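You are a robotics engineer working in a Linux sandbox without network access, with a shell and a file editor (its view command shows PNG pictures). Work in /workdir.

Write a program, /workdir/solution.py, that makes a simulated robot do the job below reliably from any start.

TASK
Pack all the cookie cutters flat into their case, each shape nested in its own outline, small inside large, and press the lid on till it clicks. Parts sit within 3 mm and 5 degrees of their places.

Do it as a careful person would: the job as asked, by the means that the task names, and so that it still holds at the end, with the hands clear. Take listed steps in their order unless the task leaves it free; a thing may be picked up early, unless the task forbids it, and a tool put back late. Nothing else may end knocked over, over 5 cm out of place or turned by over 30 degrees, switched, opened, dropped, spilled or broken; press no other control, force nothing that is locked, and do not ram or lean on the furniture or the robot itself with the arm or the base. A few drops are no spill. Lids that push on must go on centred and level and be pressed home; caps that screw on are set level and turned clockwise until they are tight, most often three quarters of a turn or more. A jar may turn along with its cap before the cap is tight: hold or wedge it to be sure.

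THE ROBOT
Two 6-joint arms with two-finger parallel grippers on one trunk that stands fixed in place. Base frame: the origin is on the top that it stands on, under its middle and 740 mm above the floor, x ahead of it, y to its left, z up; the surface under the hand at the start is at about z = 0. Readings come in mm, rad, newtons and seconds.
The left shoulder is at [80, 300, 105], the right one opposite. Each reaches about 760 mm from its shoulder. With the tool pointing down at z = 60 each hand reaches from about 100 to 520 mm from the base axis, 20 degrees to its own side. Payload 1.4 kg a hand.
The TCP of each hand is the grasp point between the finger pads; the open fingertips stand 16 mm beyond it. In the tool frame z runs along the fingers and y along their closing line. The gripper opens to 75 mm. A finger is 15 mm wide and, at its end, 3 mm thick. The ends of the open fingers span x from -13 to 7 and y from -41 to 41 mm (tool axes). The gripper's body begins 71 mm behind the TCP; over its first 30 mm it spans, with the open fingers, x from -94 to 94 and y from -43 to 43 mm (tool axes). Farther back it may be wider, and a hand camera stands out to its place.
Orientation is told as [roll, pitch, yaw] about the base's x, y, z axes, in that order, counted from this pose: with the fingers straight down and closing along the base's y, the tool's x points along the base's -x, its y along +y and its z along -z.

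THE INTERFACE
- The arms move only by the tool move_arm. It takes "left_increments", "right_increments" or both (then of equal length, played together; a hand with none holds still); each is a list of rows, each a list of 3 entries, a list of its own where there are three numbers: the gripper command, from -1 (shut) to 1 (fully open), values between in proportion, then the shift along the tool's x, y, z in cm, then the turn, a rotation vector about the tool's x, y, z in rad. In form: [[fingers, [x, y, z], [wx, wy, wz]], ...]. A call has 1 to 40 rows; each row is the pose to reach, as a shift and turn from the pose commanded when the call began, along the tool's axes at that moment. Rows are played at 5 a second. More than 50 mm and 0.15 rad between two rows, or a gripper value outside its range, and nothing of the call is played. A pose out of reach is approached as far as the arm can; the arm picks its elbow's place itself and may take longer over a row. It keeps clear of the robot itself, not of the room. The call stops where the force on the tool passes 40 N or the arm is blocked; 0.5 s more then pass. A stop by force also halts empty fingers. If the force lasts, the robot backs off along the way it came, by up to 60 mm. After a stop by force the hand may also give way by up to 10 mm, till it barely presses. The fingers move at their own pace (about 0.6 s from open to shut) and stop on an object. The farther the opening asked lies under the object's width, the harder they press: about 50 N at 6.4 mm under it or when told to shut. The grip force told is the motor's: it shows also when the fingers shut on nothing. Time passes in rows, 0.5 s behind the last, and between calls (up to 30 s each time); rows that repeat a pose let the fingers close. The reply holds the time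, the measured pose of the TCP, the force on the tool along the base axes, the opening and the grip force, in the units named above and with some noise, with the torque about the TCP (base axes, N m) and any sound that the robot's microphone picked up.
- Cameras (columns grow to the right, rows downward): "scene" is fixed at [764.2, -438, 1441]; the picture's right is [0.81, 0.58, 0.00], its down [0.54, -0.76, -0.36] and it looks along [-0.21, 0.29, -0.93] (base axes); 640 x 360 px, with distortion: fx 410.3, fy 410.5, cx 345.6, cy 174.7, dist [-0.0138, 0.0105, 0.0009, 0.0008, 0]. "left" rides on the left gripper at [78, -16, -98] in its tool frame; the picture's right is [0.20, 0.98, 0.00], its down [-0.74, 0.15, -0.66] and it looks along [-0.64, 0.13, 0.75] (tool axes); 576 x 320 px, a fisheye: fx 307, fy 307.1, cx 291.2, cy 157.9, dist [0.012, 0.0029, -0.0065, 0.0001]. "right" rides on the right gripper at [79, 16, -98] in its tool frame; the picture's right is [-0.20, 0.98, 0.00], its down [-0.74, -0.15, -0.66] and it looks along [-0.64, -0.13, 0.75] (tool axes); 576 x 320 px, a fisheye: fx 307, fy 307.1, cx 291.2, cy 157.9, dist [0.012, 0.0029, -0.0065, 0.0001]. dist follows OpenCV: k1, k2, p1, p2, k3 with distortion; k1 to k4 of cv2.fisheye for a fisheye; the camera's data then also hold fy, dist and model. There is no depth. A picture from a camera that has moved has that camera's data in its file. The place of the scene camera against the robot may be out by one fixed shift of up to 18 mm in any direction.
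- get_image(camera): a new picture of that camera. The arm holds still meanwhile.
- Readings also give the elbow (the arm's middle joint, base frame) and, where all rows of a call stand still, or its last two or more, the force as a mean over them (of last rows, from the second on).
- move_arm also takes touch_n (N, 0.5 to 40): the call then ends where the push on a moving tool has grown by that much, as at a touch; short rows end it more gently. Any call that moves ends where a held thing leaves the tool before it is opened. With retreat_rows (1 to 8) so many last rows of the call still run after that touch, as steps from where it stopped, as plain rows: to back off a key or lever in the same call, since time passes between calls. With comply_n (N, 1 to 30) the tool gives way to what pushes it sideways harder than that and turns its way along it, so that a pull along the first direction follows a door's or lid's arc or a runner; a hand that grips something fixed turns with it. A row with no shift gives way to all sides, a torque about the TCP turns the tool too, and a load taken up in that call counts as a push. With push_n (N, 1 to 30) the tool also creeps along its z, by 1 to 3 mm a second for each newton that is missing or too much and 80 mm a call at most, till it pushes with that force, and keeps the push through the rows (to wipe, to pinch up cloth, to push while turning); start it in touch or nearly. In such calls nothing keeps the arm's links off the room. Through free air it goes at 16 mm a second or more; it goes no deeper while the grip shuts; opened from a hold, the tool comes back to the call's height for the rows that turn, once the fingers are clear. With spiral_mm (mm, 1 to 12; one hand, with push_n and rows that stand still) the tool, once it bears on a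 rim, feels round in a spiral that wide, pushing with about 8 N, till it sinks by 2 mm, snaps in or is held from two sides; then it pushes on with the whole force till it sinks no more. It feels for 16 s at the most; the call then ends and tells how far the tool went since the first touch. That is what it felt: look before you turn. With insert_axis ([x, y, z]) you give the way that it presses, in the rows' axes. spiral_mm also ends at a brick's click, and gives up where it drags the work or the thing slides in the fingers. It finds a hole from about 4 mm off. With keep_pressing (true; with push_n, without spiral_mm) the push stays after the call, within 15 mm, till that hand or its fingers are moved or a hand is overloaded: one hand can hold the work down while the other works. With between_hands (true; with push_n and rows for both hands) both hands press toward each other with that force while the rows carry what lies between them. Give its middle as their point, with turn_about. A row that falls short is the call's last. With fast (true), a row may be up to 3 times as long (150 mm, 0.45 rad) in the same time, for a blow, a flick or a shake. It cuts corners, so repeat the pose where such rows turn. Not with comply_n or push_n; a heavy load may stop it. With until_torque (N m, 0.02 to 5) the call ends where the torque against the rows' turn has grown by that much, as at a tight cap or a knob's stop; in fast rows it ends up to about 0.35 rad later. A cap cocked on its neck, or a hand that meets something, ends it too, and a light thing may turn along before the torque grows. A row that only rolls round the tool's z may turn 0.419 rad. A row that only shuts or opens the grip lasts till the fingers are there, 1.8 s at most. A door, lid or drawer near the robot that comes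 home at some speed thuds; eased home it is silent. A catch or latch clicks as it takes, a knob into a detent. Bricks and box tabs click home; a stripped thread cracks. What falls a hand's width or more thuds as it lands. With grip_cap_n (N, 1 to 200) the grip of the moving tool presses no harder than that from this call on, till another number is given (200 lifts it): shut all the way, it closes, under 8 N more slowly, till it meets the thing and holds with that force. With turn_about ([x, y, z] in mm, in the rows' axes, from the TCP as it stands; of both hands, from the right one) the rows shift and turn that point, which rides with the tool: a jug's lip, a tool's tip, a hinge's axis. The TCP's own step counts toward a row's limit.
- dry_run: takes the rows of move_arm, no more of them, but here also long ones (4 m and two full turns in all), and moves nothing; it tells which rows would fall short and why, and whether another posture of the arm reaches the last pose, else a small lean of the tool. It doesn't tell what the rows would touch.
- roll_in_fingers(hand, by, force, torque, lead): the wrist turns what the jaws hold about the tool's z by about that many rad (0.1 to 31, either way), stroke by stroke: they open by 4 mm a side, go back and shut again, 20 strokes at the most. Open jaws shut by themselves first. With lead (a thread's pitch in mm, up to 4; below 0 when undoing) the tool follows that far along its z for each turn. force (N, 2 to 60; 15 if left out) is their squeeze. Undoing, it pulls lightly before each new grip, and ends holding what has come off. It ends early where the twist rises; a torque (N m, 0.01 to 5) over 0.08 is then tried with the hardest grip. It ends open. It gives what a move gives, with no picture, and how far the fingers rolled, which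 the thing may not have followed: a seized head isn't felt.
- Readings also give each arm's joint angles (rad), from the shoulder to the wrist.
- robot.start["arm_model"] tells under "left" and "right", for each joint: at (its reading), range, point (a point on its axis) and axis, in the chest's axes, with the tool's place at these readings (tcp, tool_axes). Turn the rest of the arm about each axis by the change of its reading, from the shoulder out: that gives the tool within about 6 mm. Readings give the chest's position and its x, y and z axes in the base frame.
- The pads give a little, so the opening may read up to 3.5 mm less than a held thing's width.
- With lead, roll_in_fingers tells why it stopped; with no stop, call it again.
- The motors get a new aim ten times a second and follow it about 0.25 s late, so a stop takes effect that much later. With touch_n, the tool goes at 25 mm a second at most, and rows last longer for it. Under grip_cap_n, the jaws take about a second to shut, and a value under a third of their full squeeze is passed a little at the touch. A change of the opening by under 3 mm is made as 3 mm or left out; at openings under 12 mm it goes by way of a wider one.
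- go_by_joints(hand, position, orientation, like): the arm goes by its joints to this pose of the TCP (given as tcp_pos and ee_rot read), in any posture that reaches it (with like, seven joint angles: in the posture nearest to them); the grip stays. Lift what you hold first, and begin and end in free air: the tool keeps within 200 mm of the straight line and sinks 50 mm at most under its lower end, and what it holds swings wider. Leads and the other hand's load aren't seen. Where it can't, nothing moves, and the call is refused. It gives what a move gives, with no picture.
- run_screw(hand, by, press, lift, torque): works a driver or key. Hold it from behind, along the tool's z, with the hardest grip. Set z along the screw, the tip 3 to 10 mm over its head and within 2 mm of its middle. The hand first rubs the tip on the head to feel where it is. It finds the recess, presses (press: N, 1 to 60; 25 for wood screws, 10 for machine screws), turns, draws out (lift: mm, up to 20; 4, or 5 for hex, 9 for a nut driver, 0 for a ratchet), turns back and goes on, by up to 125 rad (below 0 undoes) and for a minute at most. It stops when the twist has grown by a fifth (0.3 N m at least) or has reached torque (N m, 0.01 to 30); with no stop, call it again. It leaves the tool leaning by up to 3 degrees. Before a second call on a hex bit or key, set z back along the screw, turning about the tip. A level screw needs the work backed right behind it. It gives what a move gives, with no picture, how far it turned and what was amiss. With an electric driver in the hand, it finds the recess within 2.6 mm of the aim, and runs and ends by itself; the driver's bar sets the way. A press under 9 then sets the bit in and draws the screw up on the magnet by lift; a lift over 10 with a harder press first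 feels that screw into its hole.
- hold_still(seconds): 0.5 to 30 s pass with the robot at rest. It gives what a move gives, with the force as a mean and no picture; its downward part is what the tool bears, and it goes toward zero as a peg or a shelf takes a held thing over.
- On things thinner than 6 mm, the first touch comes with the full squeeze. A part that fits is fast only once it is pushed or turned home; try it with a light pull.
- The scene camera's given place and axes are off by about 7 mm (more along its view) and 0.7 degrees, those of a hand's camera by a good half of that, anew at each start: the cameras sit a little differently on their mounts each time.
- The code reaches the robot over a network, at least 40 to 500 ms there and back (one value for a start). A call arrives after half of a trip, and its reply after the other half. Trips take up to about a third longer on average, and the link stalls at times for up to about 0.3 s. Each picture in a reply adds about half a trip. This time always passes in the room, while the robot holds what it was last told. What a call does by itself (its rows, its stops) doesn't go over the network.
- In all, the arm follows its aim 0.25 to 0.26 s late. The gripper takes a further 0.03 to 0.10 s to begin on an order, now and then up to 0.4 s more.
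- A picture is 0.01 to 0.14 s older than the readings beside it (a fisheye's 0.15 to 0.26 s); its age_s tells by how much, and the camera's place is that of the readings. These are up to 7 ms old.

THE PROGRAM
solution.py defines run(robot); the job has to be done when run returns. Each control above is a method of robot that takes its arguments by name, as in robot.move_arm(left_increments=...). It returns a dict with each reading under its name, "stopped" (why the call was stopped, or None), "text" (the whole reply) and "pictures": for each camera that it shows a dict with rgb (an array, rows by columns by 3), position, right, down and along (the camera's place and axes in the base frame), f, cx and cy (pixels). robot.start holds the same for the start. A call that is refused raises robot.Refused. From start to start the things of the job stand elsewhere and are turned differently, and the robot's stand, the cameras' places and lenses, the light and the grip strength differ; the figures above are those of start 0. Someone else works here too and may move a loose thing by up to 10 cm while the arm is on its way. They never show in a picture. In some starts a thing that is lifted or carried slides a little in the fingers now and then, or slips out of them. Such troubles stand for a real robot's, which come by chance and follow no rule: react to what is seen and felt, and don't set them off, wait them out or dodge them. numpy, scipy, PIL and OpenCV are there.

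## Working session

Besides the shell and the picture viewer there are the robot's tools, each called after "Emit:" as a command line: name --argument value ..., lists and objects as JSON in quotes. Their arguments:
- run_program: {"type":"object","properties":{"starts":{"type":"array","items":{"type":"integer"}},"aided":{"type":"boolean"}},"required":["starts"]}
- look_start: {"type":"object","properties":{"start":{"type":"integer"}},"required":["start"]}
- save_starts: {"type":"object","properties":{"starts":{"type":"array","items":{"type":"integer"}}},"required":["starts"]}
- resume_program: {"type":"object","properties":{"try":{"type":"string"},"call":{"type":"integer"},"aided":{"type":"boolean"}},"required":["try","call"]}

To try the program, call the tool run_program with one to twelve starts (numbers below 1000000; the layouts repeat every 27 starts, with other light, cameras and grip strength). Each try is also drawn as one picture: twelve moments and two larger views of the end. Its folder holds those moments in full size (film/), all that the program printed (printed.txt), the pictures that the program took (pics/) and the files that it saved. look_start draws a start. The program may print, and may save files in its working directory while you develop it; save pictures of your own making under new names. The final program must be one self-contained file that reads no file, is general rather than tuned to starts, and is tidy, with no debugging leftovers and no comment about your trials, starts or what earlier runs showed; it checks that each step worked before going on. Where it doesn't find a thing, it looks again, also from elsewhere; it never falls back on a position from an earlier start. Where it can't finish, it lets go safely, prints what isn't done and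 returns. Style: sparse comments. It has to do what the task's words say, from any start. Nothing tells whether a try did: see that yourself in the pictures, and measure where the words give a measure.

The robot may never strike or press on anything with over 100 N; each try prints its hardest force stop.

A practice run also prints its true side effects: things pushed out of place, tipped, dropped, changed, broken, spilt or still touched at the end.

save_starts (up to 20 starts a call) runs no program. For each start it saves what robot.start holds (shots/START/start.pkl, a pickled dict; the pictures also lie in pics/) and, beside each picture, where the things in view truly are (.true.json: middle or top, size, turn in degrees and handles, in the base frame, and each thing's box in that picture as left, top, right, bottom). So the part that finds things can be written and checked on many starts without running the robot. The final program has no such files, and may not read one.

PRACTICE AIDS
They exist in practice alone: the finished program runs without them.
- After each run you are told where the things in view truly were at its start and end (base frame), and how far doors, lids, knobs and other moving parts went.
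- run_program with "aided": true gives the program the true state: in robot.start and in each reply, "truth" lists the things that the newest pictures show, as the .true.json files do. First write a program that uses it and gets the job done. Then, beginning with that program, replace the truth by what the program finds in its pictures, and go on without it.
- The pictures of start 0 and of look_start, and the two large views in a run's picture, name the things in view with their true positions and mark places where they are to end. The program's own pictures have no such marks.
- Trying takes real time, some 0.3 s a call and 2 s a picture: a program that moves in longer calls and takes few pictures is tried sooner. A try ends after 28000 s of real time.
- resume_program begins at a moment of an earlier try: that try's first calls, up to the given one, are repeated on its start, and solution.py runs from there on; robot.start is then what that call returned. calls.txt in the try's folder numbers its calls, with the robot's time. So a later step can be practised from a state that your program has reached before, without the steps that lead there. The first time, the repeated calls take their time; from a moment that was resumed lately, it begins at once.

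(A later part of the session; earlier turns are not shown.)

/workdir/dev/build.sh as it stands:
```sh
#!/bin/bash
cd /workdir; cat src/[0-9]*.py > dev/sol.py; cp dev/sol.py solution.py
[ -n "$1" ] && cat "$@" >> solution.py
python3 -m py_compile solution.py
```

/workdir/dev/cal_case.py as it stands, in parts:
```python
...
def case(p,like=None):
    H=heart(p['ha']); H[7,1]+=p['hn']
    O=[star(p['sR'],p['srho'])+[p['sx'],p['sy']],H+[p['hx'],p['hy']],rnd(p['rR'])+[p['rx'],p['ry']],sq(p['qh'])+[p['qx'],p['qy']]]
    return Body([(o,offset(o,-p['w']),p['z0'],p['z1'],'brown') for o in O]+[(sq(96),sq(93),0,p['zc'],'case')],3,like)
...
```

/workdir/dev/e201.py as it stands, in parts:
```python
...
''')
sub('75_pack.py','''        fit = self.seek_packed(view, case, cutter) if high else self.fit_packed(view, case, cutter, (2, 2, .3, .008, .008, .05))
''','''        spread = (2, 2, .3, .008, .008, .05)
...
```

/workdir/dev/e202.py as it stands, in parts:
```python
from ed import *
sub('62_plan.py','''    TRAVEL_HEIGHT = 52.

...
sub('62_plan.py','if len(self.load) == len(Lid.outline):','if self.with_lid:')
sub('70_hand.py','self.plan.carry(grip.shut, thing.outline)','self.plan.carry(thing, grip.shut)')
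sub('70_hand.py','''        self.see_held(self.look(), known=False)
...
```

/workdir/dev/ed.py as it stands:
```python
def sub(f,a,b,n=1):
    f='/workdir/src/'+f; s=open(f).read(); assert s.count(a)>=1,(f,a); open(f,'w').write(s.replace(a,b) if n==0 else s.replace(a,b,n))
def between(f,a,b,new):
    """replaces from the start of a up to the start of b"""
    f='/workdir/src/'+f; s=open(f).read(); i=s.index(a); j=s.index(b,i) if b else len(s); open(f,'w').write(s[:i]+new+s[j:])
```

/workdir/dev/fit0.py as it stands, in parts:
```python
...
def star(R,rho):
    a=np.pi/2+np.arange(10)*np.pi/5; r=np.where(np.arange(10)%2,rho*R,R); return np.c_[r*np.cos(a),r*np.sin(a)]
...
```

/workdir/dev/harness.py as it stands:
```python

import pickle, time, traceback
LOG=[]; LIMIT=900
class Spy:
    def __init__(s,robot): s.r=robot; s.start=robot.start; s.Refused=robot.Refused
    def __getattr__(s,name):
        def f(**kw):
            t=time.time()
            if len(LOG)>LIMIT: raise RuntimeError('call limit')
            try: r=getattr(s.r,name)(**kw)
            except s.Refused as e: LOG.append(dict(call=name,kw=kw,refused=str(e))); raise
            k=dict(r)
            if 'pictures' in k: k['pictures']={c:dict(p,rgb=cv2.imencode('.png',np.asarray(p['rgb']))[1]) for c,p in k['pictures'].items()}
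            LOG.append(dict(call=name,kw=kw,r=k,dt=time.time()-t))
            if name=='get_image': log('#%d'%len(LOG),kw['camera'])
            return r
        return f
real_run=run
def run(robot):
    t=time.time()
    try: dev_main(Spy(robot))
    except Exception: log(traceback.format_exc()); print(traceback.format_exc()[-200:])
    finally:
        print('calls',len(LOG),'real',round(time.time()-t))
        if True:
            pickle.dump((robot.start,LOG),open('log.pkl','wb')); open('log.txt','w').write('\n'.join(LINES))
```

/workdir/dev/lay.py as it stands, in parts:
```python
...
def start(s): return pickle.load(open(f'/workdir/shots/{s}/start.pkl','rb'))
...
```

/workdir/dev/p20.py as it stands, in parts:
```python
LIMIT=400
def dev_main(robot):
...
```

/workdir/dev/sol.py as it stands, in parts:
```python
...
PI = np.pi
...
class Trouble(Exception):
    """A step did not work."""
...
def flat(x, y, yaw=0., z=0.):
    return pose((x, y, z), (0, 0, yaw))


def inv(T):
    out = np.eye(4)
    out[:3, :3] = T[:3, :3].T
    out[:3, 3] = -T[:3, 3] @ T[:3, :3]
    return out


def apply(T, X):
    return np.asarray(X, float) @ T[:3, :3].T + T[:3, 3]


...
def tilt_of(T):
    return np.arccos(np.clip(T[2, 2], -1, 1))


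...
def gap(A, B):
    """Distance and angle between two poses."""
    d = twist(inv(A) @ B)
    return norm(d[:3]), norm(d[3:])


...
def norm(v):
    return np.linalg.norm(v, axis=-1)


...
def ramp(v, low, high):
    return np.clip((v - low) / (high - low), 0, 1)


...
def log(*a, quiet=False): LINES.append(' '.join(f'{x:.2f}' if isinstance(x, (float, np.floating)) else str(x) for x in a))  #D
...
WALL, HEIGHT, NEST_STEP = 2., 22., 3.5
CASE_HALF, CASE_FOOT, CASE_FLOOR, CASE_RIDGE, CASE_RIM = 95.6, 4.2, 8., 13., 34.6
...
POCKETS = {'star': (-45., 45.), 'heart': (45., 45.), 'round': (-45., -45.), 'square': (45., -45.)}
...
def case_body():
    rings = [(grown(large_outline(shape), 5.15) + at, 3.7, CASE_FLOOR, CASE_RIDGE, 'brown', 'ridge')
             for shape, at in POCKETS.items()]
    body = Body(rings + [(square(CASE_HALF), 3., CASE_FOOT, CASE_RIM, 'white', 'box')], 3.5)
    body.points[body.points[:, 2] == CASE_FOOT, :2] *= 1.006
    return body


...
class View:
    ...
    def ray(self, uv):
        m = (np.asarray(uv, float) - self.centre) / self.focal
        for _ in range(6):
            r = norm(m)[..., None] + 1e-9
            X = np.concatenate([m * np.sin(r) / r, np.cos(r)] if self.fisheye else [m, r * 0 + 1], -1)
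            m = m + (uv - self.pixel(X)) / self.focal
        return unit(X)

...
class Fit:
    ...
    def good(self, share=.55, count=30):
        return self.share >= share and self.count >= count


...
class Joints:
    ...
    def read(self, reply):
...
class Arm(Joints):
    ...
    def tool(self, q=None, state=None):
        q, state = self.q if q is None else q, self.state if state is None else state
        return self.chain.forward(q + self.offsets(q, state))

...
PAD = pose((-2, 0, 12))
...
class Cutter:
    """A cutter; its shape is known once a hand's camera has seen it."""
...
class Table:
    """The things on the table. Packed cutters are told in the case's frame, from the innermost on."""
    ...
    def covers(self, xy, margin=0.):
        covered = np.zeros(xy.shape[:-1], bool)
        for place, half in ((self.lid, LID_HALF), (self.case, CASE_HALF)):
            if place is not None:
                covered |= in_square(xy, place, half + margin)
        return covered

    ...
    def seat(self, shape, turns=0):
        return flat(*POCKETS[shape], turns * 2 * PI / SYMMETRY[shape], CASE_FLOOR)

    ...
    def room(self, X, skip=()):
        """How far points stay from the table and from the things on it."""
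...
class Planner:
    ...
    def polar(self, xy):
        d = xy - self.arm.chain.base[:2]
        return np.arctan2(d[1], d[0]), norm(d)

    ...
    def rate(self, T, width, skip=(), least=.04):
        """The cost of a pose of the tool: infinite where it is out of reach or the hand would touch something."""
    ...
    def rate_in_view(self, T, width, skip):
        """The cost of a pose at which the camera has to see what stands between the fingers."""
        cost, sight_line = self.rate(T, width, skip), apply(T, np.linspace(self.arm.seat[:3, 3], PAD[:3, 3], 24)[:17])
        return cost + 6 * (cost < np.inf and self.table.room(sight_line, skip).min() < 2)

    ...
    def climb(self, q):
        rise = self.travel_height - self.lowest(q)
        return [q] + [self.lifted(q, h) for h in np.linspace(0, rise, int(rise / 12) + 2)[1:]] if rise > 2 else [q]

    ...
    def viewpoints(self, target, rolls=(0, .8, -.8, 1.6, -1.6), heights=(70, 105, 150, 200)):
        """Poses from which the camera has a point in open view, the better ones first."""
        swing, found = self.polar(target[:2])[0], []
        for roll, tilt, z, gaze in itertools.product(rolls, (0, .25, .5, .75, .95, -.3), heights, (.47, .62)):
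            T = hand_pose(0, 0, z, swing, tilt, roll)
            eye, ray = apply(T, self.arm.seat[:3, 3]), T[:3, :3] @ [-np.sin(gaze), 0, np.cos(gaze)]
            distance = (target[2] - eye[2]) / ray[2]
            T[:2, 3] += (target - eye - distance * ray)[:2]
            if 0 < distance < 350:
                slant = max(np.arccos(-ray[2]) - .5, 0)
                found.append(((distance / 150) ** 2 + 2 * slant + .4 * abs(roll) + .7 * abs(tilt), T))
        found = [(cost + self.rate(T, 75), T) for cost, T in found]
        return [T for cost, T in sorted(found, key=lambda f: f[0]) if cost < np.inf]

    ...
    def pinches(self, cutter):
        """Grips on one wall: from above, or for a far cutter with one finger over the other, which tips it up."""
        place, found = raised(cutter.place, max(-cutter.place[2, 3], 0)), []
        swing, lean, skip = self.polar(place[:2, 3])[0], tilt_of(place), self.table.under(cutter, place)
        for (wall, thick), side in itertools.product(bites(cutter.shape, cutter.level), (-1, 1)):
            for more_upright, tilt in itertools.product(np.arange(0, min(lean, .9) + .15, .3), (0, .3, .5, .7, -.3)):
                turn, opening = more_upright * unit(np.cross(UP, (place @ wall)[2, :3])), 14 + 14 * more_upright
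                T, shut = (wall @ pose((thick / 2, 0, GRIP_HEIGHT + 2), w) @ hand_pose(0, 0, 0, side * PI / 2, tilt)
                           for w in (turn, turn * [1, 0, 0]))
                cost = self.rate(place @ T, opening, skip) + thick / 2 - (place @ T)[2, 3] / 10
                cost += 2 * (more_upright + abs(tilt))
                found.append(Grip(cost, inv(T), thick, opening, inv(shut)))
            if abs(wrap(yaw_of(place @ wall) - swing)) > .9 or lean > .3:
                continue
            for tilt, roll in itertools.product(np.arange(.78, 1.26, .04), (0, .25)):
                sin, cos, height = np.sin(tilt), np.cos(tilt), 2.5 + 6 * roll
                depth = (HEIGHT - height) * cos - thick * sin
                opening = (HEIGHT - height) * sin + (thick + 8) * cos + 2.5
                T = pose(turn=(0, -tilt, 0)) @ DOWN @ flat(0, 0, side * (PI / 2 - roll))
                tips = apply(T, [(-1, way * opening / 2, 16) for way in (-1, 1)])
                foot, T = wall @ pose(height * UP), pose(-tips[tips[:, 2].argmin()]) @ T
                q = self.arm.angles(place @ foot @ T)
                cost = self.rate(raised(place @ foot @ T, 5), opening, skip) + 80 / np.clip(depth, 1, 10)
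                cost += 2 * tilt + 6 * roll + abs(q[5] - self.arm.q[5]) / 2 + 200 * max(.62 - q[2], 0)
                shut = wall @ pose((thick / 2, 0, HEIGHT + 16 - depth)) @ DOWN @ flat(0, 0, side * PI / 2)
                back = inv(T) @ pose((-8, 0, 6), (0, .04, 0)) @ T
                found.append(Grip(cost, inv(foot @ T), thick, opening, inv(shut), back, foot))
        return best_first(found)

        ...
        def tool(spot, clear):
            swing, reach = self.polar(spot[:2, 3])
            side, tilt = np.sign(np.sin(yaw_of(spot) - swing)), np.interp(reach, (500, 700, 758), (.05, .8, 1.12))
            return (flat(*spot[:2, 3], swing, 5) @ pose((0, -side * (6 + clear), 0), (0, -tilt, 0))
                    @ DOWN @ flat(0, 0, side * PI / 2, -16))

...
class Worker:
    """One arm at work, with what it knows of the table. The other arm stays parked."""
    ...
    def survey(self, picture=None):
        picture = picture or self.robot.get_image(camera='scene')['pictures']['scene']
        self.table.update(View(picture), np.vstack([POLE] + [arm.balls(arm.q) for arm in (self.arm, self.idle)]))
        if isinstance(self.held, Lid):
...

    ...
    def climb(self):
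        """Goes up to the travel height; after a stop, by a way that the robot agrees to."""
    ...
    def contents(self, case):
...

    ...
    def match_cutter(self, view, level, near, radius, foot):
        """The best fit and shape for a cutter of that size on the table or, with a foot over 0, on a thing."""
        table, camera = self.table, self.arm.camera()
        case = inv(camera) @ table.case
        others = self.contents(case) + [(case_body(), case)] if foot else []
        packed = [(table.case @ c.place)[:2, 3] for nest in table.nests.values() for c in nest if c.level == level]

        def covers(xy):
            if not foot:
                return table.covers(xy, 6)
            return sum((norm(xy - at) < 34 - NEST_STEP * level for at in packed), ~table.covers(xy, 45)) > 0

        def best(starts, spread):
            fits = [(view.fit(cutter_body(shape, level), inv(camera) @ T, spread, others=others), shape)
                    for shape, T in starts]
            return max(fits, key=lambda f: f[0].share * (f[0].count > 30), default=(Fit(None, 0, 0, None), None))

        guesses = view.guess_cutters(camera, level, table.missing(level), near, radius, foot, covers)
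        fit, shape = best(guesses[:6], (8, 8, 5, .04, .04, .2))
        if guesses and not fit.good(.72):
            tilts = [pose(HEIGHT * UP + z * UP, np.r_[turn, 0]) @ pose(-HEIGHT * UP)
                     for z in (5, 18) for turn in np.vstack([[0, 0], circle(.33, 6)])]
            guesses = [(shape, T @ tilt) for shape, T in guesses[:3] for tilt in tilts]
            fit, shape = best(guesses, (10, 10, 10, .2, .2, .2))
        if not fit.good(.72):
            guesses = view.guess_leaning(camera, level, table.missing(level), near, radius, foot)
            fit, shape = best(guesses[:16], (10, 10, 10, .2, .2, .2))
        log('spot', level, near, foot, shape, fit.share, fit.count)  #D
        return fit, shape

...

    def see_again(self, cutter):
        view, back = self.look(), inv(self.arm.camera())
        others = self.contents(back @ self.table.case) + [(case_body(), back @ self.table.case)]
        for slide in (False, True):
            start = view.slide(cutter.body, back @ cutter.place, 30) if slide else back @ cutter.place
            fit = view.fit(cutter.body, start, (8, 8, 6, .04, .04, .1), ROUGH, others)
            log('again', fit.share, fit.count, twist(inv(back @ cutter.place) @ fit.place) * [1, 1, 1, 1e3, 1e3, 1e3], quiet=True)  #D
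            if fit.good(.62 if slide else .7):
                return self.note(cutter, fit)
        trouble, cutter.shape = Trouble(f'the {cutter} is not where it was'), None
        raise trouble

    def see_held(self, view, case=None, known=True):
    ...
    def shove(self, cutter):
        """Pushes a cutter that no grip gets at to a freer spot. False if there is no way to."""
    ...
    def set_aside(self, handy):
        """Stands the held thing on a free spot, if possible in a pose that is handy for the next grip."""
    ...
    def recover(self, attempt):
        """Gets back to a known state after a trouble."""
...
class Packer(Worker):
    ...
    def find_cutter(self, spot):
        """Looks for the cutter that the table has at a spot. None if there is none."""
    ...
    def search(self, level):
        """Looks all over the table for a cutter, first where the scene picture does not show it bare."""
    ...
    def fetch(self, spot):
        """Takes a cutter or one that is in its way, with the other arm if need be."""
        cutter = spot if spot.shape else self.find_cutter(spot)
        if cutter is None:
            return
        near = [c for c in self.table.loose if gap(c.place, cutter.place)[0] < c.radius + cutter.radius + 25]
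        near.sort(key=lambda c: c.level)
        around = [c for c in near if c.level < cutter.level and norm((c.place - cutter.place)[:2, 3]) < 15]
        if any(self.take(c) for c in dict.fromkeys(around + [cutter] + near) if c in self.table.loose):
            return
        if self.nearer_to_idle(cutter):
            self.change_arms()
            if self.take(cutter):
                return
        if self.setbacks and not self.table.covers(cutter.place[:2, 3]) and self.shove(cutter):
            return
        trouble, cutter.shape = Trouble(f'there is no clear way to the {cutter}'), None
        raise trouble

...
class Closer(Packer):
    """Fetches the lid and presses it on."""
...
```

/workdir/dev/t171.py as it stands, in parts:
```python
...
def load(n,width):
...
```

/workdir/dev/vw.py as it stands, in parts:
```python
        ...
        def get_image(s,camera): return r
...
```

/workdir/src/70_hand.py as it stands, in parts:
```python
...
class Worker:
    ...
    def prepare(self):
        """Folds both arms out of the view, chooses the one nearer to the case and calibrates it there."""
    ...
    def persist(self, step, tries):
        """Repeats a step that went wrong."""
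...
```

```bash
cd /workdir; cp -r src src_bak_077; cat > dev/e203.py <<'E'
from ed import *
sub('70_hand.py','''        others = self.contents(case) + [(case_body(), case)] if foot else []
''','''        others = self.contents(case) + [(case_body(), case)]
''')
sub('70_hand.py','''    def see_again(self, cutter):
        view, back''','''    def see_again(self, cutter):
        """Measures a cutter anew. In the hand's shadow it may be too dark; if that recurs, the last look has to do."""
        view, back''')
sub('70_hand.py','''        trouble, cutter.shape = Trouble(f'the {cutter} is not where it was'), None
        raise trouble
''','''        if self.setbacks < 2 or (self.arm.tool() @ PAD - cutter.place)[2, 3] > HEIGHT + 10:
            trouble, cutter.shape = Trouble(f'the {cutter} is not where it was'), None
            raise trouble
''')
sub('62_plan.py','''                found.append(((distance / 150) ** 2 + 2 * slant + .4 * abs(roll) + .7 * abs(tilt), T))
''','''                at_rim = apply(inv(self.table.case), target + ray * (CASE_RIM - target[2]) / ray[2])
                hidden = ramp(CASE_HALF - np.abs(at_rim[:2]).max(), -25, 0)
                found.append(((distance / 150) ** 2 + 2 * slant + 2 * hidden + .4 * abs(roll) + .7 * abs(tilt), T))
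''')
sub('62_plan.py','''cost = self.rate(place @ T, opening, skip) + thick / 2''','''cost = self.rate_in_view(place @ T, opening, skip) + thick / 2''')
sub('75_pack.py','''        near = [c for c in self.table.loose if gap(c.place''','''        xy = cutter.place[:2, 3]
        by_wall = self.table.covers(xy, cutter.radius + 20) and not self.table.covers(xy)
        if by_wall and self.setbacks % 4 == 3 and self.setbacks > 3 and self.shove(cutter):
            return
        near = [c for c in self.table.loose if gap(c.place''')
sub('75_pack.py','''self.setbacks % 4 == 3 and self.setbacks > 3''','''self.setbacks > 5''')
sub('75_pack.py','''not self.table.covers(cutter.place[:2, 3]) and self.shove''','''not self.table.covers(xy) and self.shove''')
E
cd dev; cp sol.py sol_old.py; python3 e203.py; cat ../src/[0-9]*.py > sol.py; cat > t172.py <<'E'
from t171 import *
import sol,sol_old,time
for n in (127,136,152,165,182,196,212,225,241,258,274,287,303):
    v,C=load(n,75); cam=case@inv(C); out=[]
    for m in (sol_old,sol):
        w=m.Worker.__new__(m.Worker); w.table=m.Table.__new__(m.Table); w.table.case=case@flat(1.5,-1); w.table.lid=None; w.table.nests={s:[] for s in POCKETS}
        w.table.nests['square']=[m.Cutter(2,w.table.seat('square'),'square')]
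        w.arm=types.SimpleNamespace(camera=lambda:cam); t=time.time()
        for foot in (0.,CASE_RIDGE):
            fit,shape=w.match_cutter(v,2,star[:2,3]+[4,-3],40,foot)
            if fit.good(.72): break
        out.append('%6s %.2f %3d %s tilt %.2f foot %d %.1fs'%(shape,fit.share,fit.count,(cam@fit.place-star)[:3,3] if shape else '',tilt_of(cam@fit.place) if shape else 0,foot,time.time()-t))
    print(n,' | '.join(out))
E
python3 t172.py
```

```text
127   star 0.90  47 [ 1.3 -8.5  5.1] tilt 1.07 foot 0 2.9s |   star 0.92  57 [ 3.4 -4.7 -0. ] tilt 0.01 foot 0 0.2s
136   star 0.90  87 [ 3.3 -4.7  0.6] tilt 0.01 foot 0 0.2s |   star 0.90  87 [ 3.3 -4.7  0.6] tilt 0.01 foot 0 0.2s
152   star 0.85  47 [ 0.5 -4.4 17.9] tilt 0.74 foot 0 2.6s |   star 0.91  32 [ 2.  -5.5  0.6] tilt 0.02 foot 0 0.2s
165   star 0.84  82 [ 2.7 -4.4  1. ] tilt 0.00 foot 0 0.2s |   star 0.84  82 [ 2.7 -4.4  1. ] tilt 0.00 foot 0 0.2s
182  heart 0.90  53 [  3.6 -11.1  12.9] tilt 0.94 foot 0 2.7s |   star 0.89  48 [ 2.4 -4.1 -0.1] tilt 0.01 foot 0 0.2s
196   star 0.84  83 [ 2.  -4.2  0.6] tilt 0.00 foot 0 0.2s |   star 0.84  83 [ 2.  -4.2  0.6] tilt 0.00 foot 0 0.2s
212   star 0.82  47 [ 1.8 -1.2 14.7] tilt 0.75 foot 0 2.5s |   star 0.91  32 [-2.2 -4.5  1.1] tilt 0.02 foot 0 0.2s
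225   star 0.82  80 [-0.2 -3.5  0.1] tilt 0.01 foot 0 0.2s |   star 0.82  80 [-0.2 -3.5  0.1] tilt 0.01 foot 0 0.2s
241   star 0.88  53 [-2.2 -6.  14.3] tilt 0.92 foot 0 2.7s |   star 0.94  45 [-0.5 -2.4 -0.8] tilt 0.01 foot 0 0.2s
258   star 0.81  79 [-1.  -2.9  0.3] tilt 0.00 foot 0 0.2s |   star 0.81  79 [-1.  -2.9  0.3] tilt 0.00 foot 0 0.2s
274   star 0.81  48 [ 1.2 -1.4 15.4] tilt 0.74 foot 0 2.3s |   star 0.89  31 [-3.1 -3.3  1.1] tilt 0.02 foot 0 0.2s
287   star 0.82  80 [-1.4 -2.1  0.3] tilt 0.01 foot 0 0.2s |   star 0.82  80 [-1.4 -2.1  0.3] tilt 0.01 foot 0 0.2s
303   star 0.91  50 [-0.2  1.3  5.5] tilt 0.93 foot 0 2.7s |   star 0.90  45 [-1.9 -1.2 -0.4] tilt 0.01 foot 0 0.2s
```

```bash
cd /workdir; cat > dev/e204.py <<'E'
from ed import *
sub('70_hand.py','''        others = self.contents(case) + [(case_body(), case)]
        packed''','''        others = (self.contents(case) if foot else []) + [(case_body(), case)]
        packed''')
E
(cd dev; python3 e204.py); cat > dev/m17.py <<'E'
LIMIT=260
def dev_main(robot):
    robot.start["pictures"]["scene"]=robot.get_image(camera="scene")["pictures"]["scene"]
    P=Closer(robot)
    P.table.nests['round']=[Cutter(3,P.table.seat('round'),'round')]
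    P.table.nests['square']=[Cutter(2,P.table.seat('square'),'square')]
    P.table.case=flat(438,-198,-PI/4); P.table.trust['case']=.68
    P.prepare()
    while not P.table.nests['star']: P.persist(P.pack_next,14)
    print('done')
E
dev/build.sh dev/harness.py dev/m17.py
```

```text
(no output)
```

Emit:
resume_program --try "077_start432" --call 104 --aided true

```text
start 432: the program ran to its end; ended at 321 s after 166 calls; force stops 0; side effects: none; picture: runs/079_start432/film.png
truly, at the start (base frame, mm): large star cutter middle [208.0, 167.0, 11.0], turned 174.0 degrees; medium star cutter middle [325.0, -356.0, 11.0], turned -27.0 degrees; small star cutter middle [585.0, -144.0, 11.0], turned -52.0 degrees; large heart cutter middle [501.0, -429.0, 11.0], turned -73.0 degrees; medium heart cutter middle [331.0, -25.0, 11.0], turned 37.0 degrees; small heart cutter middle [649.0, -197.0, 11.0], turned -175.0 degrees; large round cutter middle [610.0, -498.0, 11.0], turned -43.0 degrees; medium round cutter middle [231.0, -176.0, 11.0], turned -63.0 degrees; small round cutter middle [622.0, -373.0, 11.0], turned -83.0 degrees; tiny round cutter middle [184.0, -65.0, 11.0], turned -57.0 degrees; large square cutter middle [708.0, -286.0, 11.0], turned -104.0 degrees; medium square cutter middle [106.0, -161.0, 11.0], turned -46.0 degrees; small square cutter middle [299.0, -119.0, 11.0], turned 46.0 degrees; cutter case lid middle [805.0, -118.0, 21.0], turned 120.0 degrees; cookie cutter case middle [438.0, -198.0, 18.0], turned -45.0 degrees
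truly, at the end (base frame, mm): large star cutter middle [208.0, 167.0, 11.0], turned 174.0 degrees; medium star cutter middle [325.0, -356.0, 11.0], turned -27.0 degrees; small star cutter middle [438.0, -136.0, 19.0], turned 171.0 degrees; large heart cutter middle [501.0, -429.0, 11.0], turned -73.0 degrees; medium heart cutter middle [331.0, -25.0, 11.0], turned 37.0 degrees; small heart cutter middle [649.0, -197.0, 11.0], turned -175.0 degrees; large round cutter middle [610.0, -498.0, 11.0], turned -43.0 degrees; medium round cutter middle [231.0, -176.0, 11.0], turned -63.0 degrees; small round cutter middle [375.0, -198.0, 19.0], turned -123.0 degrees; tiny round cutter middle [376.0, -198.0, 19.0], turned -107.0 degrees; large square cutter middle [708.0, -286.0, 11.0], turned -104.0 degrees; medium square cutter middle [106.0, -161.0, 11.0], turned -46.0 degrees; small square cutter middle [438.0, -261.0, 19.0], turned -45.0 degrees; cutter case lid middle [805.0, -118.0, 21.0], turned 120.0 degrees; cookie cutter case middle [438.0, -198.0, 18.0], turned -45.0 degrees
Trying again: the small star cutter is not where it was.
Trying again: the small star cutter is not where it was.
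done
calls 166 real 305
```

```bash
cd /workdir; grep -n "spot\|pick \|again\|TROUBLE\|take \|aside\|CHECK\|held\|at grasp" runs/079_start432/log.txt | cut -c1-170 | tail -50; diff -r src_bak_077 src
```

```text
50:take small round cutter 45.78 44.80 [-0.4 -0.6 -2.2]
53:held 0.89 71 [ 1.2 -0.   2.2 -0.5 -0.1  1. ]
54:aside [ 393.8 -481.6] 1 0.00 0.00
57:held 0.91 73 [-0.   0.1  0.   0.6  0.2  4.5]
63:pick small round cutter [ 393.3 -483.     0. ] cost 0.90 q [-454.   616.8 1416.9 1170.7   27.7 -476.4] tilt 0.00 61.78
68:again 0.95 96 [ -1.    0.5   0.8 -11.5  11.8  14.9]
73:again 0.93 92 [-0.1 -0.6 -0.3 -5.2  9.1 22.2]
74:at grasp [ -1.1   0.1  -1.4   5.6  -2.8 -22.7]
77:at grasp [ -1.2   0.6  -0.7   0.9  -2.5 -54.5]
78:take small round cutter 45.78 44.80 [-1.1  0.8 -0.9]
81:held 0.95 94 [ 0.9 -0.   1.1 -5.9  2.2 12.5]
85:held 0.82 81 [-0.3  0.1  0.5  2.2  2.5 29.2]
92:held 0.80 79 [ 0.3 -0.  -0.3  0.3 -0.6 23.5]
98:held 0.79 78 [-0.1 -0.1  0.1 -1.4  0.3 18.7]
106:held 0.82 64 [ -0.    0.1  -0.3   2.9   4.6 -16.5]
122:held 0.81 62 [  0.4   0.1  -0.4  10.5  -5.3 -53.1]
134:CHECK small round cutter 0.64 0.74 [0.9 0.1] [ 0.9  0.6  0.2 39.9  6.7]
142:spot 2 [ 573. -147.] 0.00 star 0.79 77
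143:pick small star cutter [ 570.2 -147.6   -0. ] cost 0.97 q [ 365.6  855.5 1027.2  906.4  326.9  580. ] tilt 0.50 14.00
148:again 0.81 60 [ 0.6  0.2  0.1 11.4 -8.1 -6.8]
153:again 0.51 27 [-0.2  0.1 -0.9 20.5  8.2 -0.5]
154:again 0.51 27 [-0.2  0.1 -1.  21.2  7.7 -0. ]
155:TROUBLE the small star cutter is not where it was 
163:spot 2 [ 570.2 -147.9] 0.00 star 0.91 70
164:pick small star cutter [ 570.6 -147.    -0.2] cost 2.96 q [ 366.   857.9 1024.   905.1  323.1  580. ] tilt 0.50 14.00
169:again 0.86 60 [-1.4 -0.   0.8  6.7 -0.6 -6.2]
174:again 0.47 25 [-1.4  0.9 -0.4  0.2  5.7 -3.6]
175:again 0.27 13 [ 2.3  1.8 -1.7  5.9 19.3 38.4]
176:TROUBLE the small star cutter is not where it was 
184:spot 2 [ 569.7 -147.5] 0.00 star 0.77 75
185:pick small star cutter [ 568.4 -147.4   -0.1] cost 5.04 q [ 366.7  845.3 1046.3  896.9  323.1  581.8] tilt 0.50 14.00
190:again 0.81 57 [-0.   0.3  0.7  5.9 -2.7 -4.1]
195:again 0.39 20 [-0.2  0.7 -0.9  2.8  4.5 -4.2]
196:again 0.41 21 [-0.4  1.  -0.7  4.4  0.9 -2.9]
197:at grasp [  2.1  -1.    2.9  -0.3 -10.9  -5.1]
202:at grasp [ 2.   0.   1.8  4.  -9.5  1.9]
203:take small star cutter 4.44 4.20 [ 1.9 -0.4  2. ]
206:held 0.94 51 [ -3.    2.   -2.5   7.   10.4 -18.5]
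207:aside [ 393.8 -481.6] 1 0.00 0.00
210:held 0.92 47 [ 0.4 -0.2 -0.3  6.5 -4.9  4.2]
216:pick small star cutter [ 394.4 -482.2    0. ] cost 0.90 q [ -405.7   558.   1506.7  1134.     26.3 -1040.8] tilt 0.00 49.53
221:again 0.95 94 [ -0.3  -0.3   0.  -11.5   8.6   2.5]
226:again 0.94 92 [ 0.1 -0.3 -0.1 -8.1 10.9  1.4]
227:at grasp [ 0.2  0.2 -1.4  2.2 -5.2 -0.7]
230:at grasp [-0.7  0.5 -0.8  3.2 -2.3 -0.2]
231:take small star cutter 33.53 34.40 [-0.6  0.4 -0.9]
234:held 0.95 93 [ 0.7 -0.3  0.8 -6.1  2.  -8.6]
238:held 0.85 83 [ 0.5  0.3 -0.7  5.4 -0.7  1.9]
246:held 0.83 81 [-0.2 -0.2  0.3 -1.  -2.9 -3.1]
259:CHECK small star cutter 0.87 0.87 [-0.6 -0.1] [-0.6 -0.1 -0.1  3.4  7.2]
diff -r src_bak_077/62_plan.py src/62_plan.py
394c394,396
<                 found.append(((distance / 150) ** 2 + 2 * slant + .4 * abs(roll) + .7 * abs(tilt), T))
---
>                 at_rim = apply(inv(self.table.case), target + ray * (CASE_RIM - target[2]) / ray[2])
>                 hidden = ramp(CASE_HALF - np.abs(at_rim[:2]).max(), -25, 0)
>                 found.append(((distance / 150) ** 2 + 2 * slant + 2 * hidden + .4 * abs(roll) + .7 * abs(tilt), T))
429c431
<                 cost = self.rate(place @ T, opening, skip) + thick / 2 - (place @ T)[2, 3] / 10
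---
>                 cost = self.rate_in_view(place @ T, opening, skip) + thick / 2 - (place @ T)[2, 3] / 10
diff -r src_bak_077/70_hand.py src/70_hand.py
184c184
<         others = self.contents(case) + [(case_body(), case)] if foot else []
---
>         others = (self.contents(case) if foot else []) + [(case_body(), case)]
238a239
>         """Measures a cutter anew. In the hand's shadow it may be too dark; if that recurs, the last look has to do."""
247,248c248,250
<         trouble, cutter.shape = Trouble(f'the {cutter} is not where it was'), None
<         raise trouble
---
>         if self.setbacks < 2 or (self.arm.tool() @ PAD - cutter.place)[2, 3] > HEIGHT + 10:
>             trouble, cutter.shape = Trouble(f'the {cutter} is not where it was'), None
>             raise trouble
diff -r src_bak_077/75_pack.py src/75_pack.py
250a251,254
>         xy = cutter.place[:2, 3]
>         by_wall = self.table.covers(xy, cutter.radius + 20) and not self.table.covers(xy)
>         if by_wall and self.setbacks > 5 and self.shove(cutter):
>             return
260c264
<         if self.setbacks and not self.table.covers(cutter.place[:2, 3]) and self.shove(cutter):
---
>         if self.setbacks and not self.table.covers(xy) and self.shove(cutter):
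```

```bash
cd /workdir; cat > dev/m18.py <<'E'
LIMIT=520
def dev_main(robot):
    global print
    import builtins; say=builtins.print; print=lambda *a:log('SAY',*a)
    P=Closer(robot); P.persist(P.prepare,3); table=P.table; res=[]
    rng=np.random.default_rng(int(abs(robot.start['right_tcp_pos'][2])*100))
    normal=P.free_places
    def by_wall(radius):
        out=[]
        for _ in range(60):
            xy=apply(table.case@flat(0,0,rng.integers(4)*PI/2),(CASE_HALF+radius+2,rng.uniform(-85,85),0))
            if 200<P.plan.polar(xy[:2])[1]<570 and table.room(xy[None],['table','case'])[0]>radius+6: out.append(xy[:2])
        return np.array(out),np.arange(len(out))*5.
    def get(level,at):
        n=0
        def step():
            nonlocal n; n+=1
            if P.held is None:
                spots=[c for c in table.loose if c.level==level] or P.search(level)
                P.fetch(min(spots,key=lambda c:norm(c.place[:2,3]-at)))
        for _ in range(5):
            P.persist(step,14)
            if P.held is not None: return n
        raise Trouble('never held')
    try:
        for level in rng.permutation([0,1,2,3,1,2,0]):
            c=min((c for c in table.loose if c.level==level),key=lambda c:abs(P.plan.polar(c.place[:2,3])[1]-380)+150*rng.random())
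            get(level,c.place[:2,3]); res.append(f'{P.held.shape[:2]}{P.held.level}:')
            for k in range(3):
                thing=P.held; P.free_places=by_wall
                try: P.persist(lambda:P.held is None or P.set_aside(lambda place:True),2)
                except Trouble: res.append('-'); break
                finally: P.free_places=normal
                at=thing.place[:2,3].copy(); thing.shape=None; P.climb(); P.survey()
                log('WALL',at,P.plan.polar(at)[1],apply(inv(table.case),np.r_[at,0]))
                n=get(thing.level,at); res.append(str(n)+('' if norm(P.held.place[:2,3]-at)<15 else '*'))
            P.persist(lambda:P.held is None or P.set_aside(lambda place:True),3); P.survey()
    except RuntimeError: pass
    except Trouble as e: res.append(f'FAIL {e}')
    finally: print=say; print(' '.join(res))
E
dev/build.sh dev/harness.py dev/m18.py
```

```text
(no output)
```

Emit:
run_program --starts '[432,3,32,16,22,38]' --aided true

```text
start 432: the program ran to its end; ended at 688 s after 521 calls; force stops 0; side effects: none; picture: runs/080_start432/film.png
truly, at the start (base frame, mm): large star cutter middle [208.0, 167.0, 11.0], turned 174.0 degrees; medium star cutter middle [325.0, -356.0, 11.0], turned -27.0 degrees; small star cutter middle [585.0, -144.0, 11.0], turned -52.0 degrees; large heart cutter middle [501.0, -429.0, 11.0], turned -73.0 degrees; medium heart cutter middle [331.0, -25.0, 11.0], turned 37.0 degrees; small heart cutter middle [649.0, -197.0, 11.0], turned -175.0 degrees; large round cutter middle [610.0, -498.0, 11.0], turned -43.0 degrees; medium round cutter middle [231.0, -176.0, 11.0], turned -63.0 degrees; small round cutter middle [622.0, -373.0, 11.0], turned -83.0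 degrees; tiny round cutter middle [184.0, -65.0, 11.0], turned -57.0 degrees; large square cutter middle [708.0, -286.0, 11.0], turned -104.0 degrees; medium square cutter middle [106.0, -161.0, 11.0], turned -46.0 degrees; small square cutter middle [299.0, -119.0, 11.0], turned 46.0 degrees; cutter case lid middle [805.0, -118.0, 21.0], turned 120.0 degrees; cookie cutter case middle [438.0, -198.0, 18.0], turned -45.0 degrees
truly, at the end (base frame, mm): large star cutter middle [363.0, -519.0, 11.0], turned -144.0 degrees; medium star cutter middle [325.0, -356.0, 11.0], turned -27.0 degrees; small star cutter middle [585.0, -144.0, 11.0], turned -52.0 degrees; large heart cutter middle [501.0, -429.0, 11.0], turned -73.0 degrees; medium heart cutter middle [283.0, -6.0, 11.0], turned 0.0 degrees; small heart cutter middle [649.0, -197.0, 11.0], turned -175.0 degrees; large round cutter middle [610.0, -498.0, 11.0], turned -43.0 degrees; medium round cutter middle [231.0, -176.0, 11.0], turned -63.0 degrees; small round cutter middle [622.0, -373.0, 11.0], turned -83.0 degrees; tiny round cutter middle [411.0, -416.0, 11.0], turned -112.0 degrees; large square cutter middle [708.0, -286.0, 11.0], turned -104.0 degrees; medium square cutter middle [106.0, -161.0, 11.0], turned -46.0 degrees; small square cutter middle [382.0, -75.0, 11.0], turned 120.0 degrees; cutter case lid middle [805.0, -118.0, 21.0], turned 120.0 degrees; cookie cutter case middle [438.0, -198.0, 18.0], turned -45.0 degrees
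st0: 1 1 1 he1: 1 2 1 st0: 1 1 1 sq2: 1 1 1 ro3: 1 1 1 sq2:
calls 521 real 1038

start 3: the program ran to its end; ended at 834 s after 521 calls; force stops 0; side effects: cc star small is still touched; picture: runs/080_start3/film.png
truly, at the start (base frame, mm): large star cutter middle [362.0, 130.0, 11.0], turned 155.0 degrees; medium star cutter middle [127.0, -39.0, 11.0], turned -95.0 degrees; small star cutter middle [327.0, -364.0, 11.0], turned 94.0 degrees; large heart cutter middle [425.0, -616.0, 11.0], turned -151.0 degrees; medium heart cutter middle [245.0, -151.0, 11.0], turned -132.0 degrees; small heart cutter middle [498.0, -462.0, 11.0], turned -113.0 degrees; large round cutter middle [788.0, -521.0, 11.0], turned 0.0 degrees; medium round cutter middle [206.0, -248.0, 11.0], turned -38.0 degrees; small round cutter middle [753.0, -373.0, 11.0], turned -32.0 degrees; tiny round cutter middle [228.0, -63.0, 11.0], turned -61.0 degrees; large square cutter middle [278.0, -294.0, 11.0], turned 119.0 degrees; medium square cutter middle [425.0, 10.0, 11.0], turned -146.0 degrees; small square cutter middle [485.0, -52.0, 11.0], turned -9.0 degrees; cutter case lid middle [807.0, -121.0, 21.0], turned 89.0 degrees; cookie cutter case middle [438.0, -198.0, 18.0], turned -45.0 degrees
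truly, at the end (base frame, mm): large star cutter middle [362.0, 130.0, 11.0], turned 155.0 degrees; medium star cutter middle [127.0, -39.0, 11.0], turned -95.0 degrees; small star cutter middle [515.0, -292.0, 11.0], turned -90.0 degrees; large heart cutter middle [230.0, 41.0, 11.0], turned 1.0 degrees; medium heart cutter middle [245.0, -151.0, 11.0], turned -132.0 degrees; large round cutter middle [788.0, -521.0, 11.0], turned 0.0 degrees; medium round cutter middle [206.0, -248.0, 11.0], turned -38.0 degrees; small round cutter middle [753.0, -373.0, 11.0], turned -32.0 degrees; tiny round cutter middle [123.0, 74.0, 11.0], turned 87.0 degrees; large square cutter middle [278.0, -294.0, 11.0], turned 119.0 degrees; medium square cutter middle [506.0, -373.0, 11.0], turned -180.0 degrees; small square cutter middle [485.0, -52.0, 11.0], turned -9.0 degrees; cutter case lid middle [807.0, -121.0, 21.0], turned 89.0 degrees; cookie cutter case middle [438.0, -198.0, 18.0], turned -45.0 degrees
st2: 1 1 1 sq1: 1 1 1 he0: 1 1 1 ro3: 1 1 1 sq1: 1 1 1 st2:
calls 521 real 1189

start 32: the program ran to its end; ended at 703 s after 521 calls; force stops 0; side effects: none; picture: runs/080_start32/film.png
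truly, at the start (base frame, mm): large star cutter middle [104.0, 96.0, 11.0], turned -38.0 degrees; medium star cutter middle [197.0, 108.0, 11.0], turned -48.0 degrees; small star cutter middle [428.0, 202.0, 11.0], turned -29.0 degrees; large heart cutter middle [293.0, -328.0, 11.0], turned 124.0 degrees; medium heart cutter middle [220.0, 12.0, 11.0], turned 4.0 degrees; small heart cutter middle [535.0, -23.0, 11.0], turned -62.0 degrees; large round cutter middle [380.0, -513.0, 11.0], turned 33.0 degrees; medium round cutter middle [214.0, -285.0, 11.0], turned -39.0 degrees; small round cutter middle [544.0, -289.0, 11.0], turned -28.0 degrees; tiny round cutter middle [146.0, -239.0, 11.0], turned -107.0 degrees; large square cutter middle [598.0, -428.0, 11.0], turned -106.0 degrees; medium square cutter middle [60.0, -142.0, 11.0], turned 44.0 degrees; small square cutter middle [457.0, 77.0, 11.0], turned 118.0 degrees; cutter case lid middle [721.0, -90.0, 21.0], turned 75.0 degrees; cookie cutter case middle [368.0, -127.0, 18.0], turned -45.0 degrees
truly, at the end (base frame, mm): large star cutter middle [437.0, -336.0, 11.0], turned -143.0 degrees; medium star cutter middle [197.0, 108.0, 11.0], turned -48.0 degrees; small star cutter middle [428.0, 202.0, 11.0], turned -29.0 degrees; large heart cutter middle [293.0, -328.0, 11.0], turned 124.0 degrees; medium heart cutter middle [240.0, -5.0, 11.0], turned 1.0 degrees; small heart cutter middle [535.0, -23.0, 11.0], turned -62.0 degrees; large round cutter middle [380.0, -513.0, 11.0], turned 33.0 degrees; medium round cutter middle [214.0, -285.0, 11.0], turned -39.0 degrees; small round cutter middle [400.0, -264.0, 11.0], turned -179.0 degrees; tiny round cutter middle [61.0, 113.0, 11.0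], turned -100.0 degrees; large square cutter middle [598.0, -428.0, 11.0], turned -106.0 degrees; medium square cutter middle [60.0, -142.0, 11.0], turned 44.0 degrees; small square cutter middle [482.0, -439.0, 11.0], turned -179.0 degrees; cutter case lid middle [721.0, -90.0, 21.0], turned 75.0 degrees; cookie cutter case middle [368.0, -127.0, 18.0], turned -45.0 degrees
st0: 1 1 1 st0: 1 1 1 ro3: 1 1 1 sq2: 1 1 1 he1: 1 1 1 ro2:
calls 521 real 1096

start 16: the program ran to its end; ended at 739 s after 521 calls; force stops 0; side effects: none; picture: runs/080_start16/film.png
truly, at the start (base frame, mm): large star cutter middle [361.0, -55.0, 11.0], turned 118.0 degrees; medium star cutter middle [258.0, -135.0, 11.0], turned 152.0 degrees; small star cutter middle [363.0, -340.0, 11.0], turned 90.0 degrees; large heart cutter middle [661.0, -414.0, 11.0], turned -77.0 degrees; medium heart cutter middle [436.0, 43.0, 11.0], turned 54.0 degrees; small heart cutter middle [550.0, -427.0, 11.0], turned -89.0 degrees; large round cutter middle [548.0, -644.0, 11.0], turned 132.0 degrees; medium round cutter middle [273.0, -280.0, 11.0], turned 132.0 degrees; small round cutter middle [444.0, -564.0, 11.0], turned -172.0 degrees; tiny round cutter middle [472.0, 118.0, 11.0], turned 47.0 degrees; large square cutter middle [415.0, -391.0, 11.0], turned -64.0 degrees; medium square cutter middle [114.0, -65.0, 11.0], turned -83.0 degrees; small square cutter middle [221.0, 85.0, 11.0], turned -24.0 degrees; cutter case lid middle [761.0, -124.0, 21.0], turned -64.0 degrees; cookie cutter case middle [438.0, -198.0, 18.0], turned -45.0 degrees
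truly, at the end (base frame, mm): large star cutter middle [361.0, -55.0, 11.0], turned 118.0 degrees; medium star cutter middle [361.0, -509.0, 11.0], turned 73.0 degrees; small star cutter middle [391.0, -370.0, 11.0], turned -73.0 degrees; large heart cutter middle [661.0, -414.0, 11.0], turned -77.0 degrees; medium heart cutter middle [436.0, 43.0, 11.0], turned 54.0 degrees; small heart cutter middle [550.0, -427.0, 11.0], turned -89.0 degrees; large round cutter middle [548.0, -644.0, 11.0], turned 132.0 degrees; medium round cutter middle [273.0, -280.0, 11.0], turned 132.0 degrees; small round cutter middle [444.0, -564.0, 11.0], turned -172.0 degrees; tiny round cutter middle [321.0, -150.0, 11.0], turned -42.0 degrees; large square cutter middle [437.0, -444.0, 11.0], turned -180.0 degrees; medium square cutter middle [114.0, -65.0, 11.0], turned -83.0 degrees; small square cutter middle [257.0, 24.0, 11.0], turned -90.0 degrees; cutter case lid middle [761.0, -124.0, 21.0], turned -64.0 degrees; cookie cutter case middle [438.0, -198.0, 18.0], turned -45.0 degrees
st1: 1 1 1 sq0: 1 1 1 sq2: 1 1 1 st2: 1 1 1 sq0: 1 1 1 ro3:
calls 521 real 1087

start 22: the program ran to its end; ended at 846 s after 521 calls; force stops 0; side effects: none; picture: runs/080_start22/film.png
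truly, at the start (base frame, mm): large star cutter middle [447.0, 402.0, 11.0], turned -68.0 degrees; medium star cutter middle [810.0, 399.0, 11.0], turned -127.0 degrees; small star cutter middle [329.0, 562.0, 11.0], turned 144.0 degrees; large heart cutter middle [259.0, 48.0, 11.0], turned -115.0 degrees; medium heart cutter middle [294.0, 465.0, 11.0], turned -93.0 degrees; small heart cutter middle [140.0, 77.0, 11.0], turned 127.0 degrees; large round cutter middle [113.0, -78.0, 11.0], turned 87.0 degrees; medium round cutter middle [468.0, 70.0, 11.0], turned 104.0 degrees; small round cutter middle [227.0, 273.0, 11.0], turned 154.0 degrees; tiny round cutter middle [626.0, 355.0, 11.0], turned -177.0 degrees; large square cutter middle [188.0, 170.0, 11.0], turned -68.0 degrees; medium square cutter middle [605.0, 223.0, 11.0], turned 62.0 degrees; small square cutter middle [273.0, 367.0, 11.0], turned 180.0 degrees; cutter case lid middle [388.0, -206.0, 21.0], turned 71.0 degrees; cookie cutter case middle [368.0, 198.0, 18.0], turned -135.0 degrees
truly, at the end (base frame, mm): large star cutter middle [245.0, -3.0, 11.0], turned 31.0 degrees; medium star cutter middle [810.0, 399.0, 11.0], turned -127.0 degrees; small star cutter middle [446.0, 416.0, 11.0], turned 145.0 degrees; large heart cutter middle [502.0, 305.0, 11.0], turned 1.0 degrees; medium heart cutter middle [272.0, 117.0, 11.0], turned -179.0 degrees; small heart cutter middle [140.0, 77.0, 11.0], turned 127.0 degrees; large round cutter middle [113.0, -78.0, 11.0], turned 87.0 degrees; medium round cutter middle [468.0, 70.0, 11.0], turned 104.0 degrees; small round cutter middle [227.0, 273.0, 11.0], turned 154.0 degrees; tiny round cutter middle [328.0, 7.0, 11.0], turned -57.0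 degrees; large square cutter middle [188.0, 170.0, 11.0], turned -68.0 degrees; medium square cutter middle [605.0, 223.0, 11.0], turned 62.0 degrees; small square cutter middle [273.0, 367.0, 11.0], turned 180.0 degrees; cutter case lid middle [388.0, -206.0, 21.0], turned 71.0 degrees; cookie cutter case middle [368.0, 198.0, 18.0], turned -135.0 degrees
he0: 1 2 1 st0: 1 1 1 ro3: 1 1 1 st2: 1 1 1 he1: 1 1
calls 521 real 1212

start 38: the program ran to its end; ended at 942 s after 521 calls; force stops 0; side effects: cc square small is still touched; picture: runs/080_start38/film.png
truly, at the start (base frame, mm): large star cutter middle [286.0, -135.0, 11.0], turned 78.0 degrees; medium star cutter middle [464.0, -5.0, 11.0], turned 52.0 degrees; small star cutter middle [333.0, -317.0, 11.0], turned -15.0 degrees; large heart cutter middle [438.0, -568.0, 11.0], turned 149.0 degrees; medium heart cutter middle [305.0, -10.0, 11.0], turned 41.0 degrees; small heart cutter middle [535.0, -356.0, 11.0], turned -33.0 degrees; large round cutter middle [375.0, -432.0, 11.0], turned -51.0 degrees; medium round cutter middle [183.0, 113.0, 11.0], turned -87.0 degrees; small round cutter middle [602.0, -572.0, 11.0], turned 81.0 degrees; tiny round cutter middle [142.0, -172.0, 11.0], turned 82.0 degrees; large square cutter middle [762.0, -436.0, 11.0], turned 13.0 degrees; medium square cutter middle [171.0, -239.0, 11.0], turned -49.0 degrees; small square cutter middle [198.0, -73.0, 11.0], turned -29.0 degrees; cutter case lid middle [781.0, -172.0, 21.0], turned -168.0 degrees; cookie cutter case middle [438.0, -198.0, 18.0], turned -45.0 degrees
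truly, at the end (base frame, mm): large star cutter middle [268.0, -125.0, 11.0], turned 71.0 degrees; medium star cutter middle [464.0, -5.0, 11.0], turned 52.0 degrees; small star cutter middle [333.0, -317.0, 11.0], turned -15.0 degrees; large heart cutter middle [438.0, -568.0, 11.0], turned 149.0 degrees; medium heart cutter middle [323.0, -34.0, 11.0], turned 0.0 degrees; small heart cutter middle [535.0, -356.0, 11.0], turned -33.0 degrees; large round cutter middle [375.0, -432.0, 11.0], turned -51.0 degrees; medium round cutter middle [183.0, 113.0, 11.0], turned -87.0 degrees; small round cutter middle [602.0, -572.0, 11.0], turned 81.0 degrees; tiny round cutter middle [299.0, 76.0, 11.0], turned -141.0 degrees; large square cutter middle [762.0, -436.0, 11.0], turned 13.0 degrees; medium square cutter middle [171.0, -239.0, 11.0], turned -49.0 degrees; small square cutter middle [408.0, -343.0, 47.0], turned -120.0 degrees; cutter case lid middle [781.0, -172.0, 21.0], turned -168.0 degrees; cookie cutter case middle [438.0, -198.0, 18.0], turned -45.0 degrees
sq2: 1 1 1 he1: 1 1 1 st0: 1 1 1 ro3: 1 1 1 he1: 1 1 1 sq2: 1
calls 521 real 1319
```

```bash
cd /workdir; python3 - <<'E'
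s=open('dev/m18.py').read()
s=s.replace('LIMIT=520','LIMIT=400').replace("for k in range(3):","for k in range(2):")
s=s.replace("""                n=get(thing.level,at); res.append(str(n)+('' if norm(P.held.place[:2,3]-at)<15 else '*'))
""","""                c=P.find_cutter(thing); before=table.case.copy()
                try: ok=P.shove(c)
                except Trouble as e: ok='T'; P.recover(1)
                P.survey(); to=c.place[:2,3]
                n=get(thing.level,to); h=P.held.place
                res.append(f'[{ok} {n} moved {norm(h[:2,3]-at):.0f} gap {np.abs(apply(inv(table.case),h[:3,3])[:2]).max()-CASE_HALF-P.held.radius:.0f} tilt {tilt_of(h):.1f}]')
""")
open('dev/m19.py','w').write(s)
E
dev/build.sh dev/harness.py dev/m19.py
```

```text
(no output)
```

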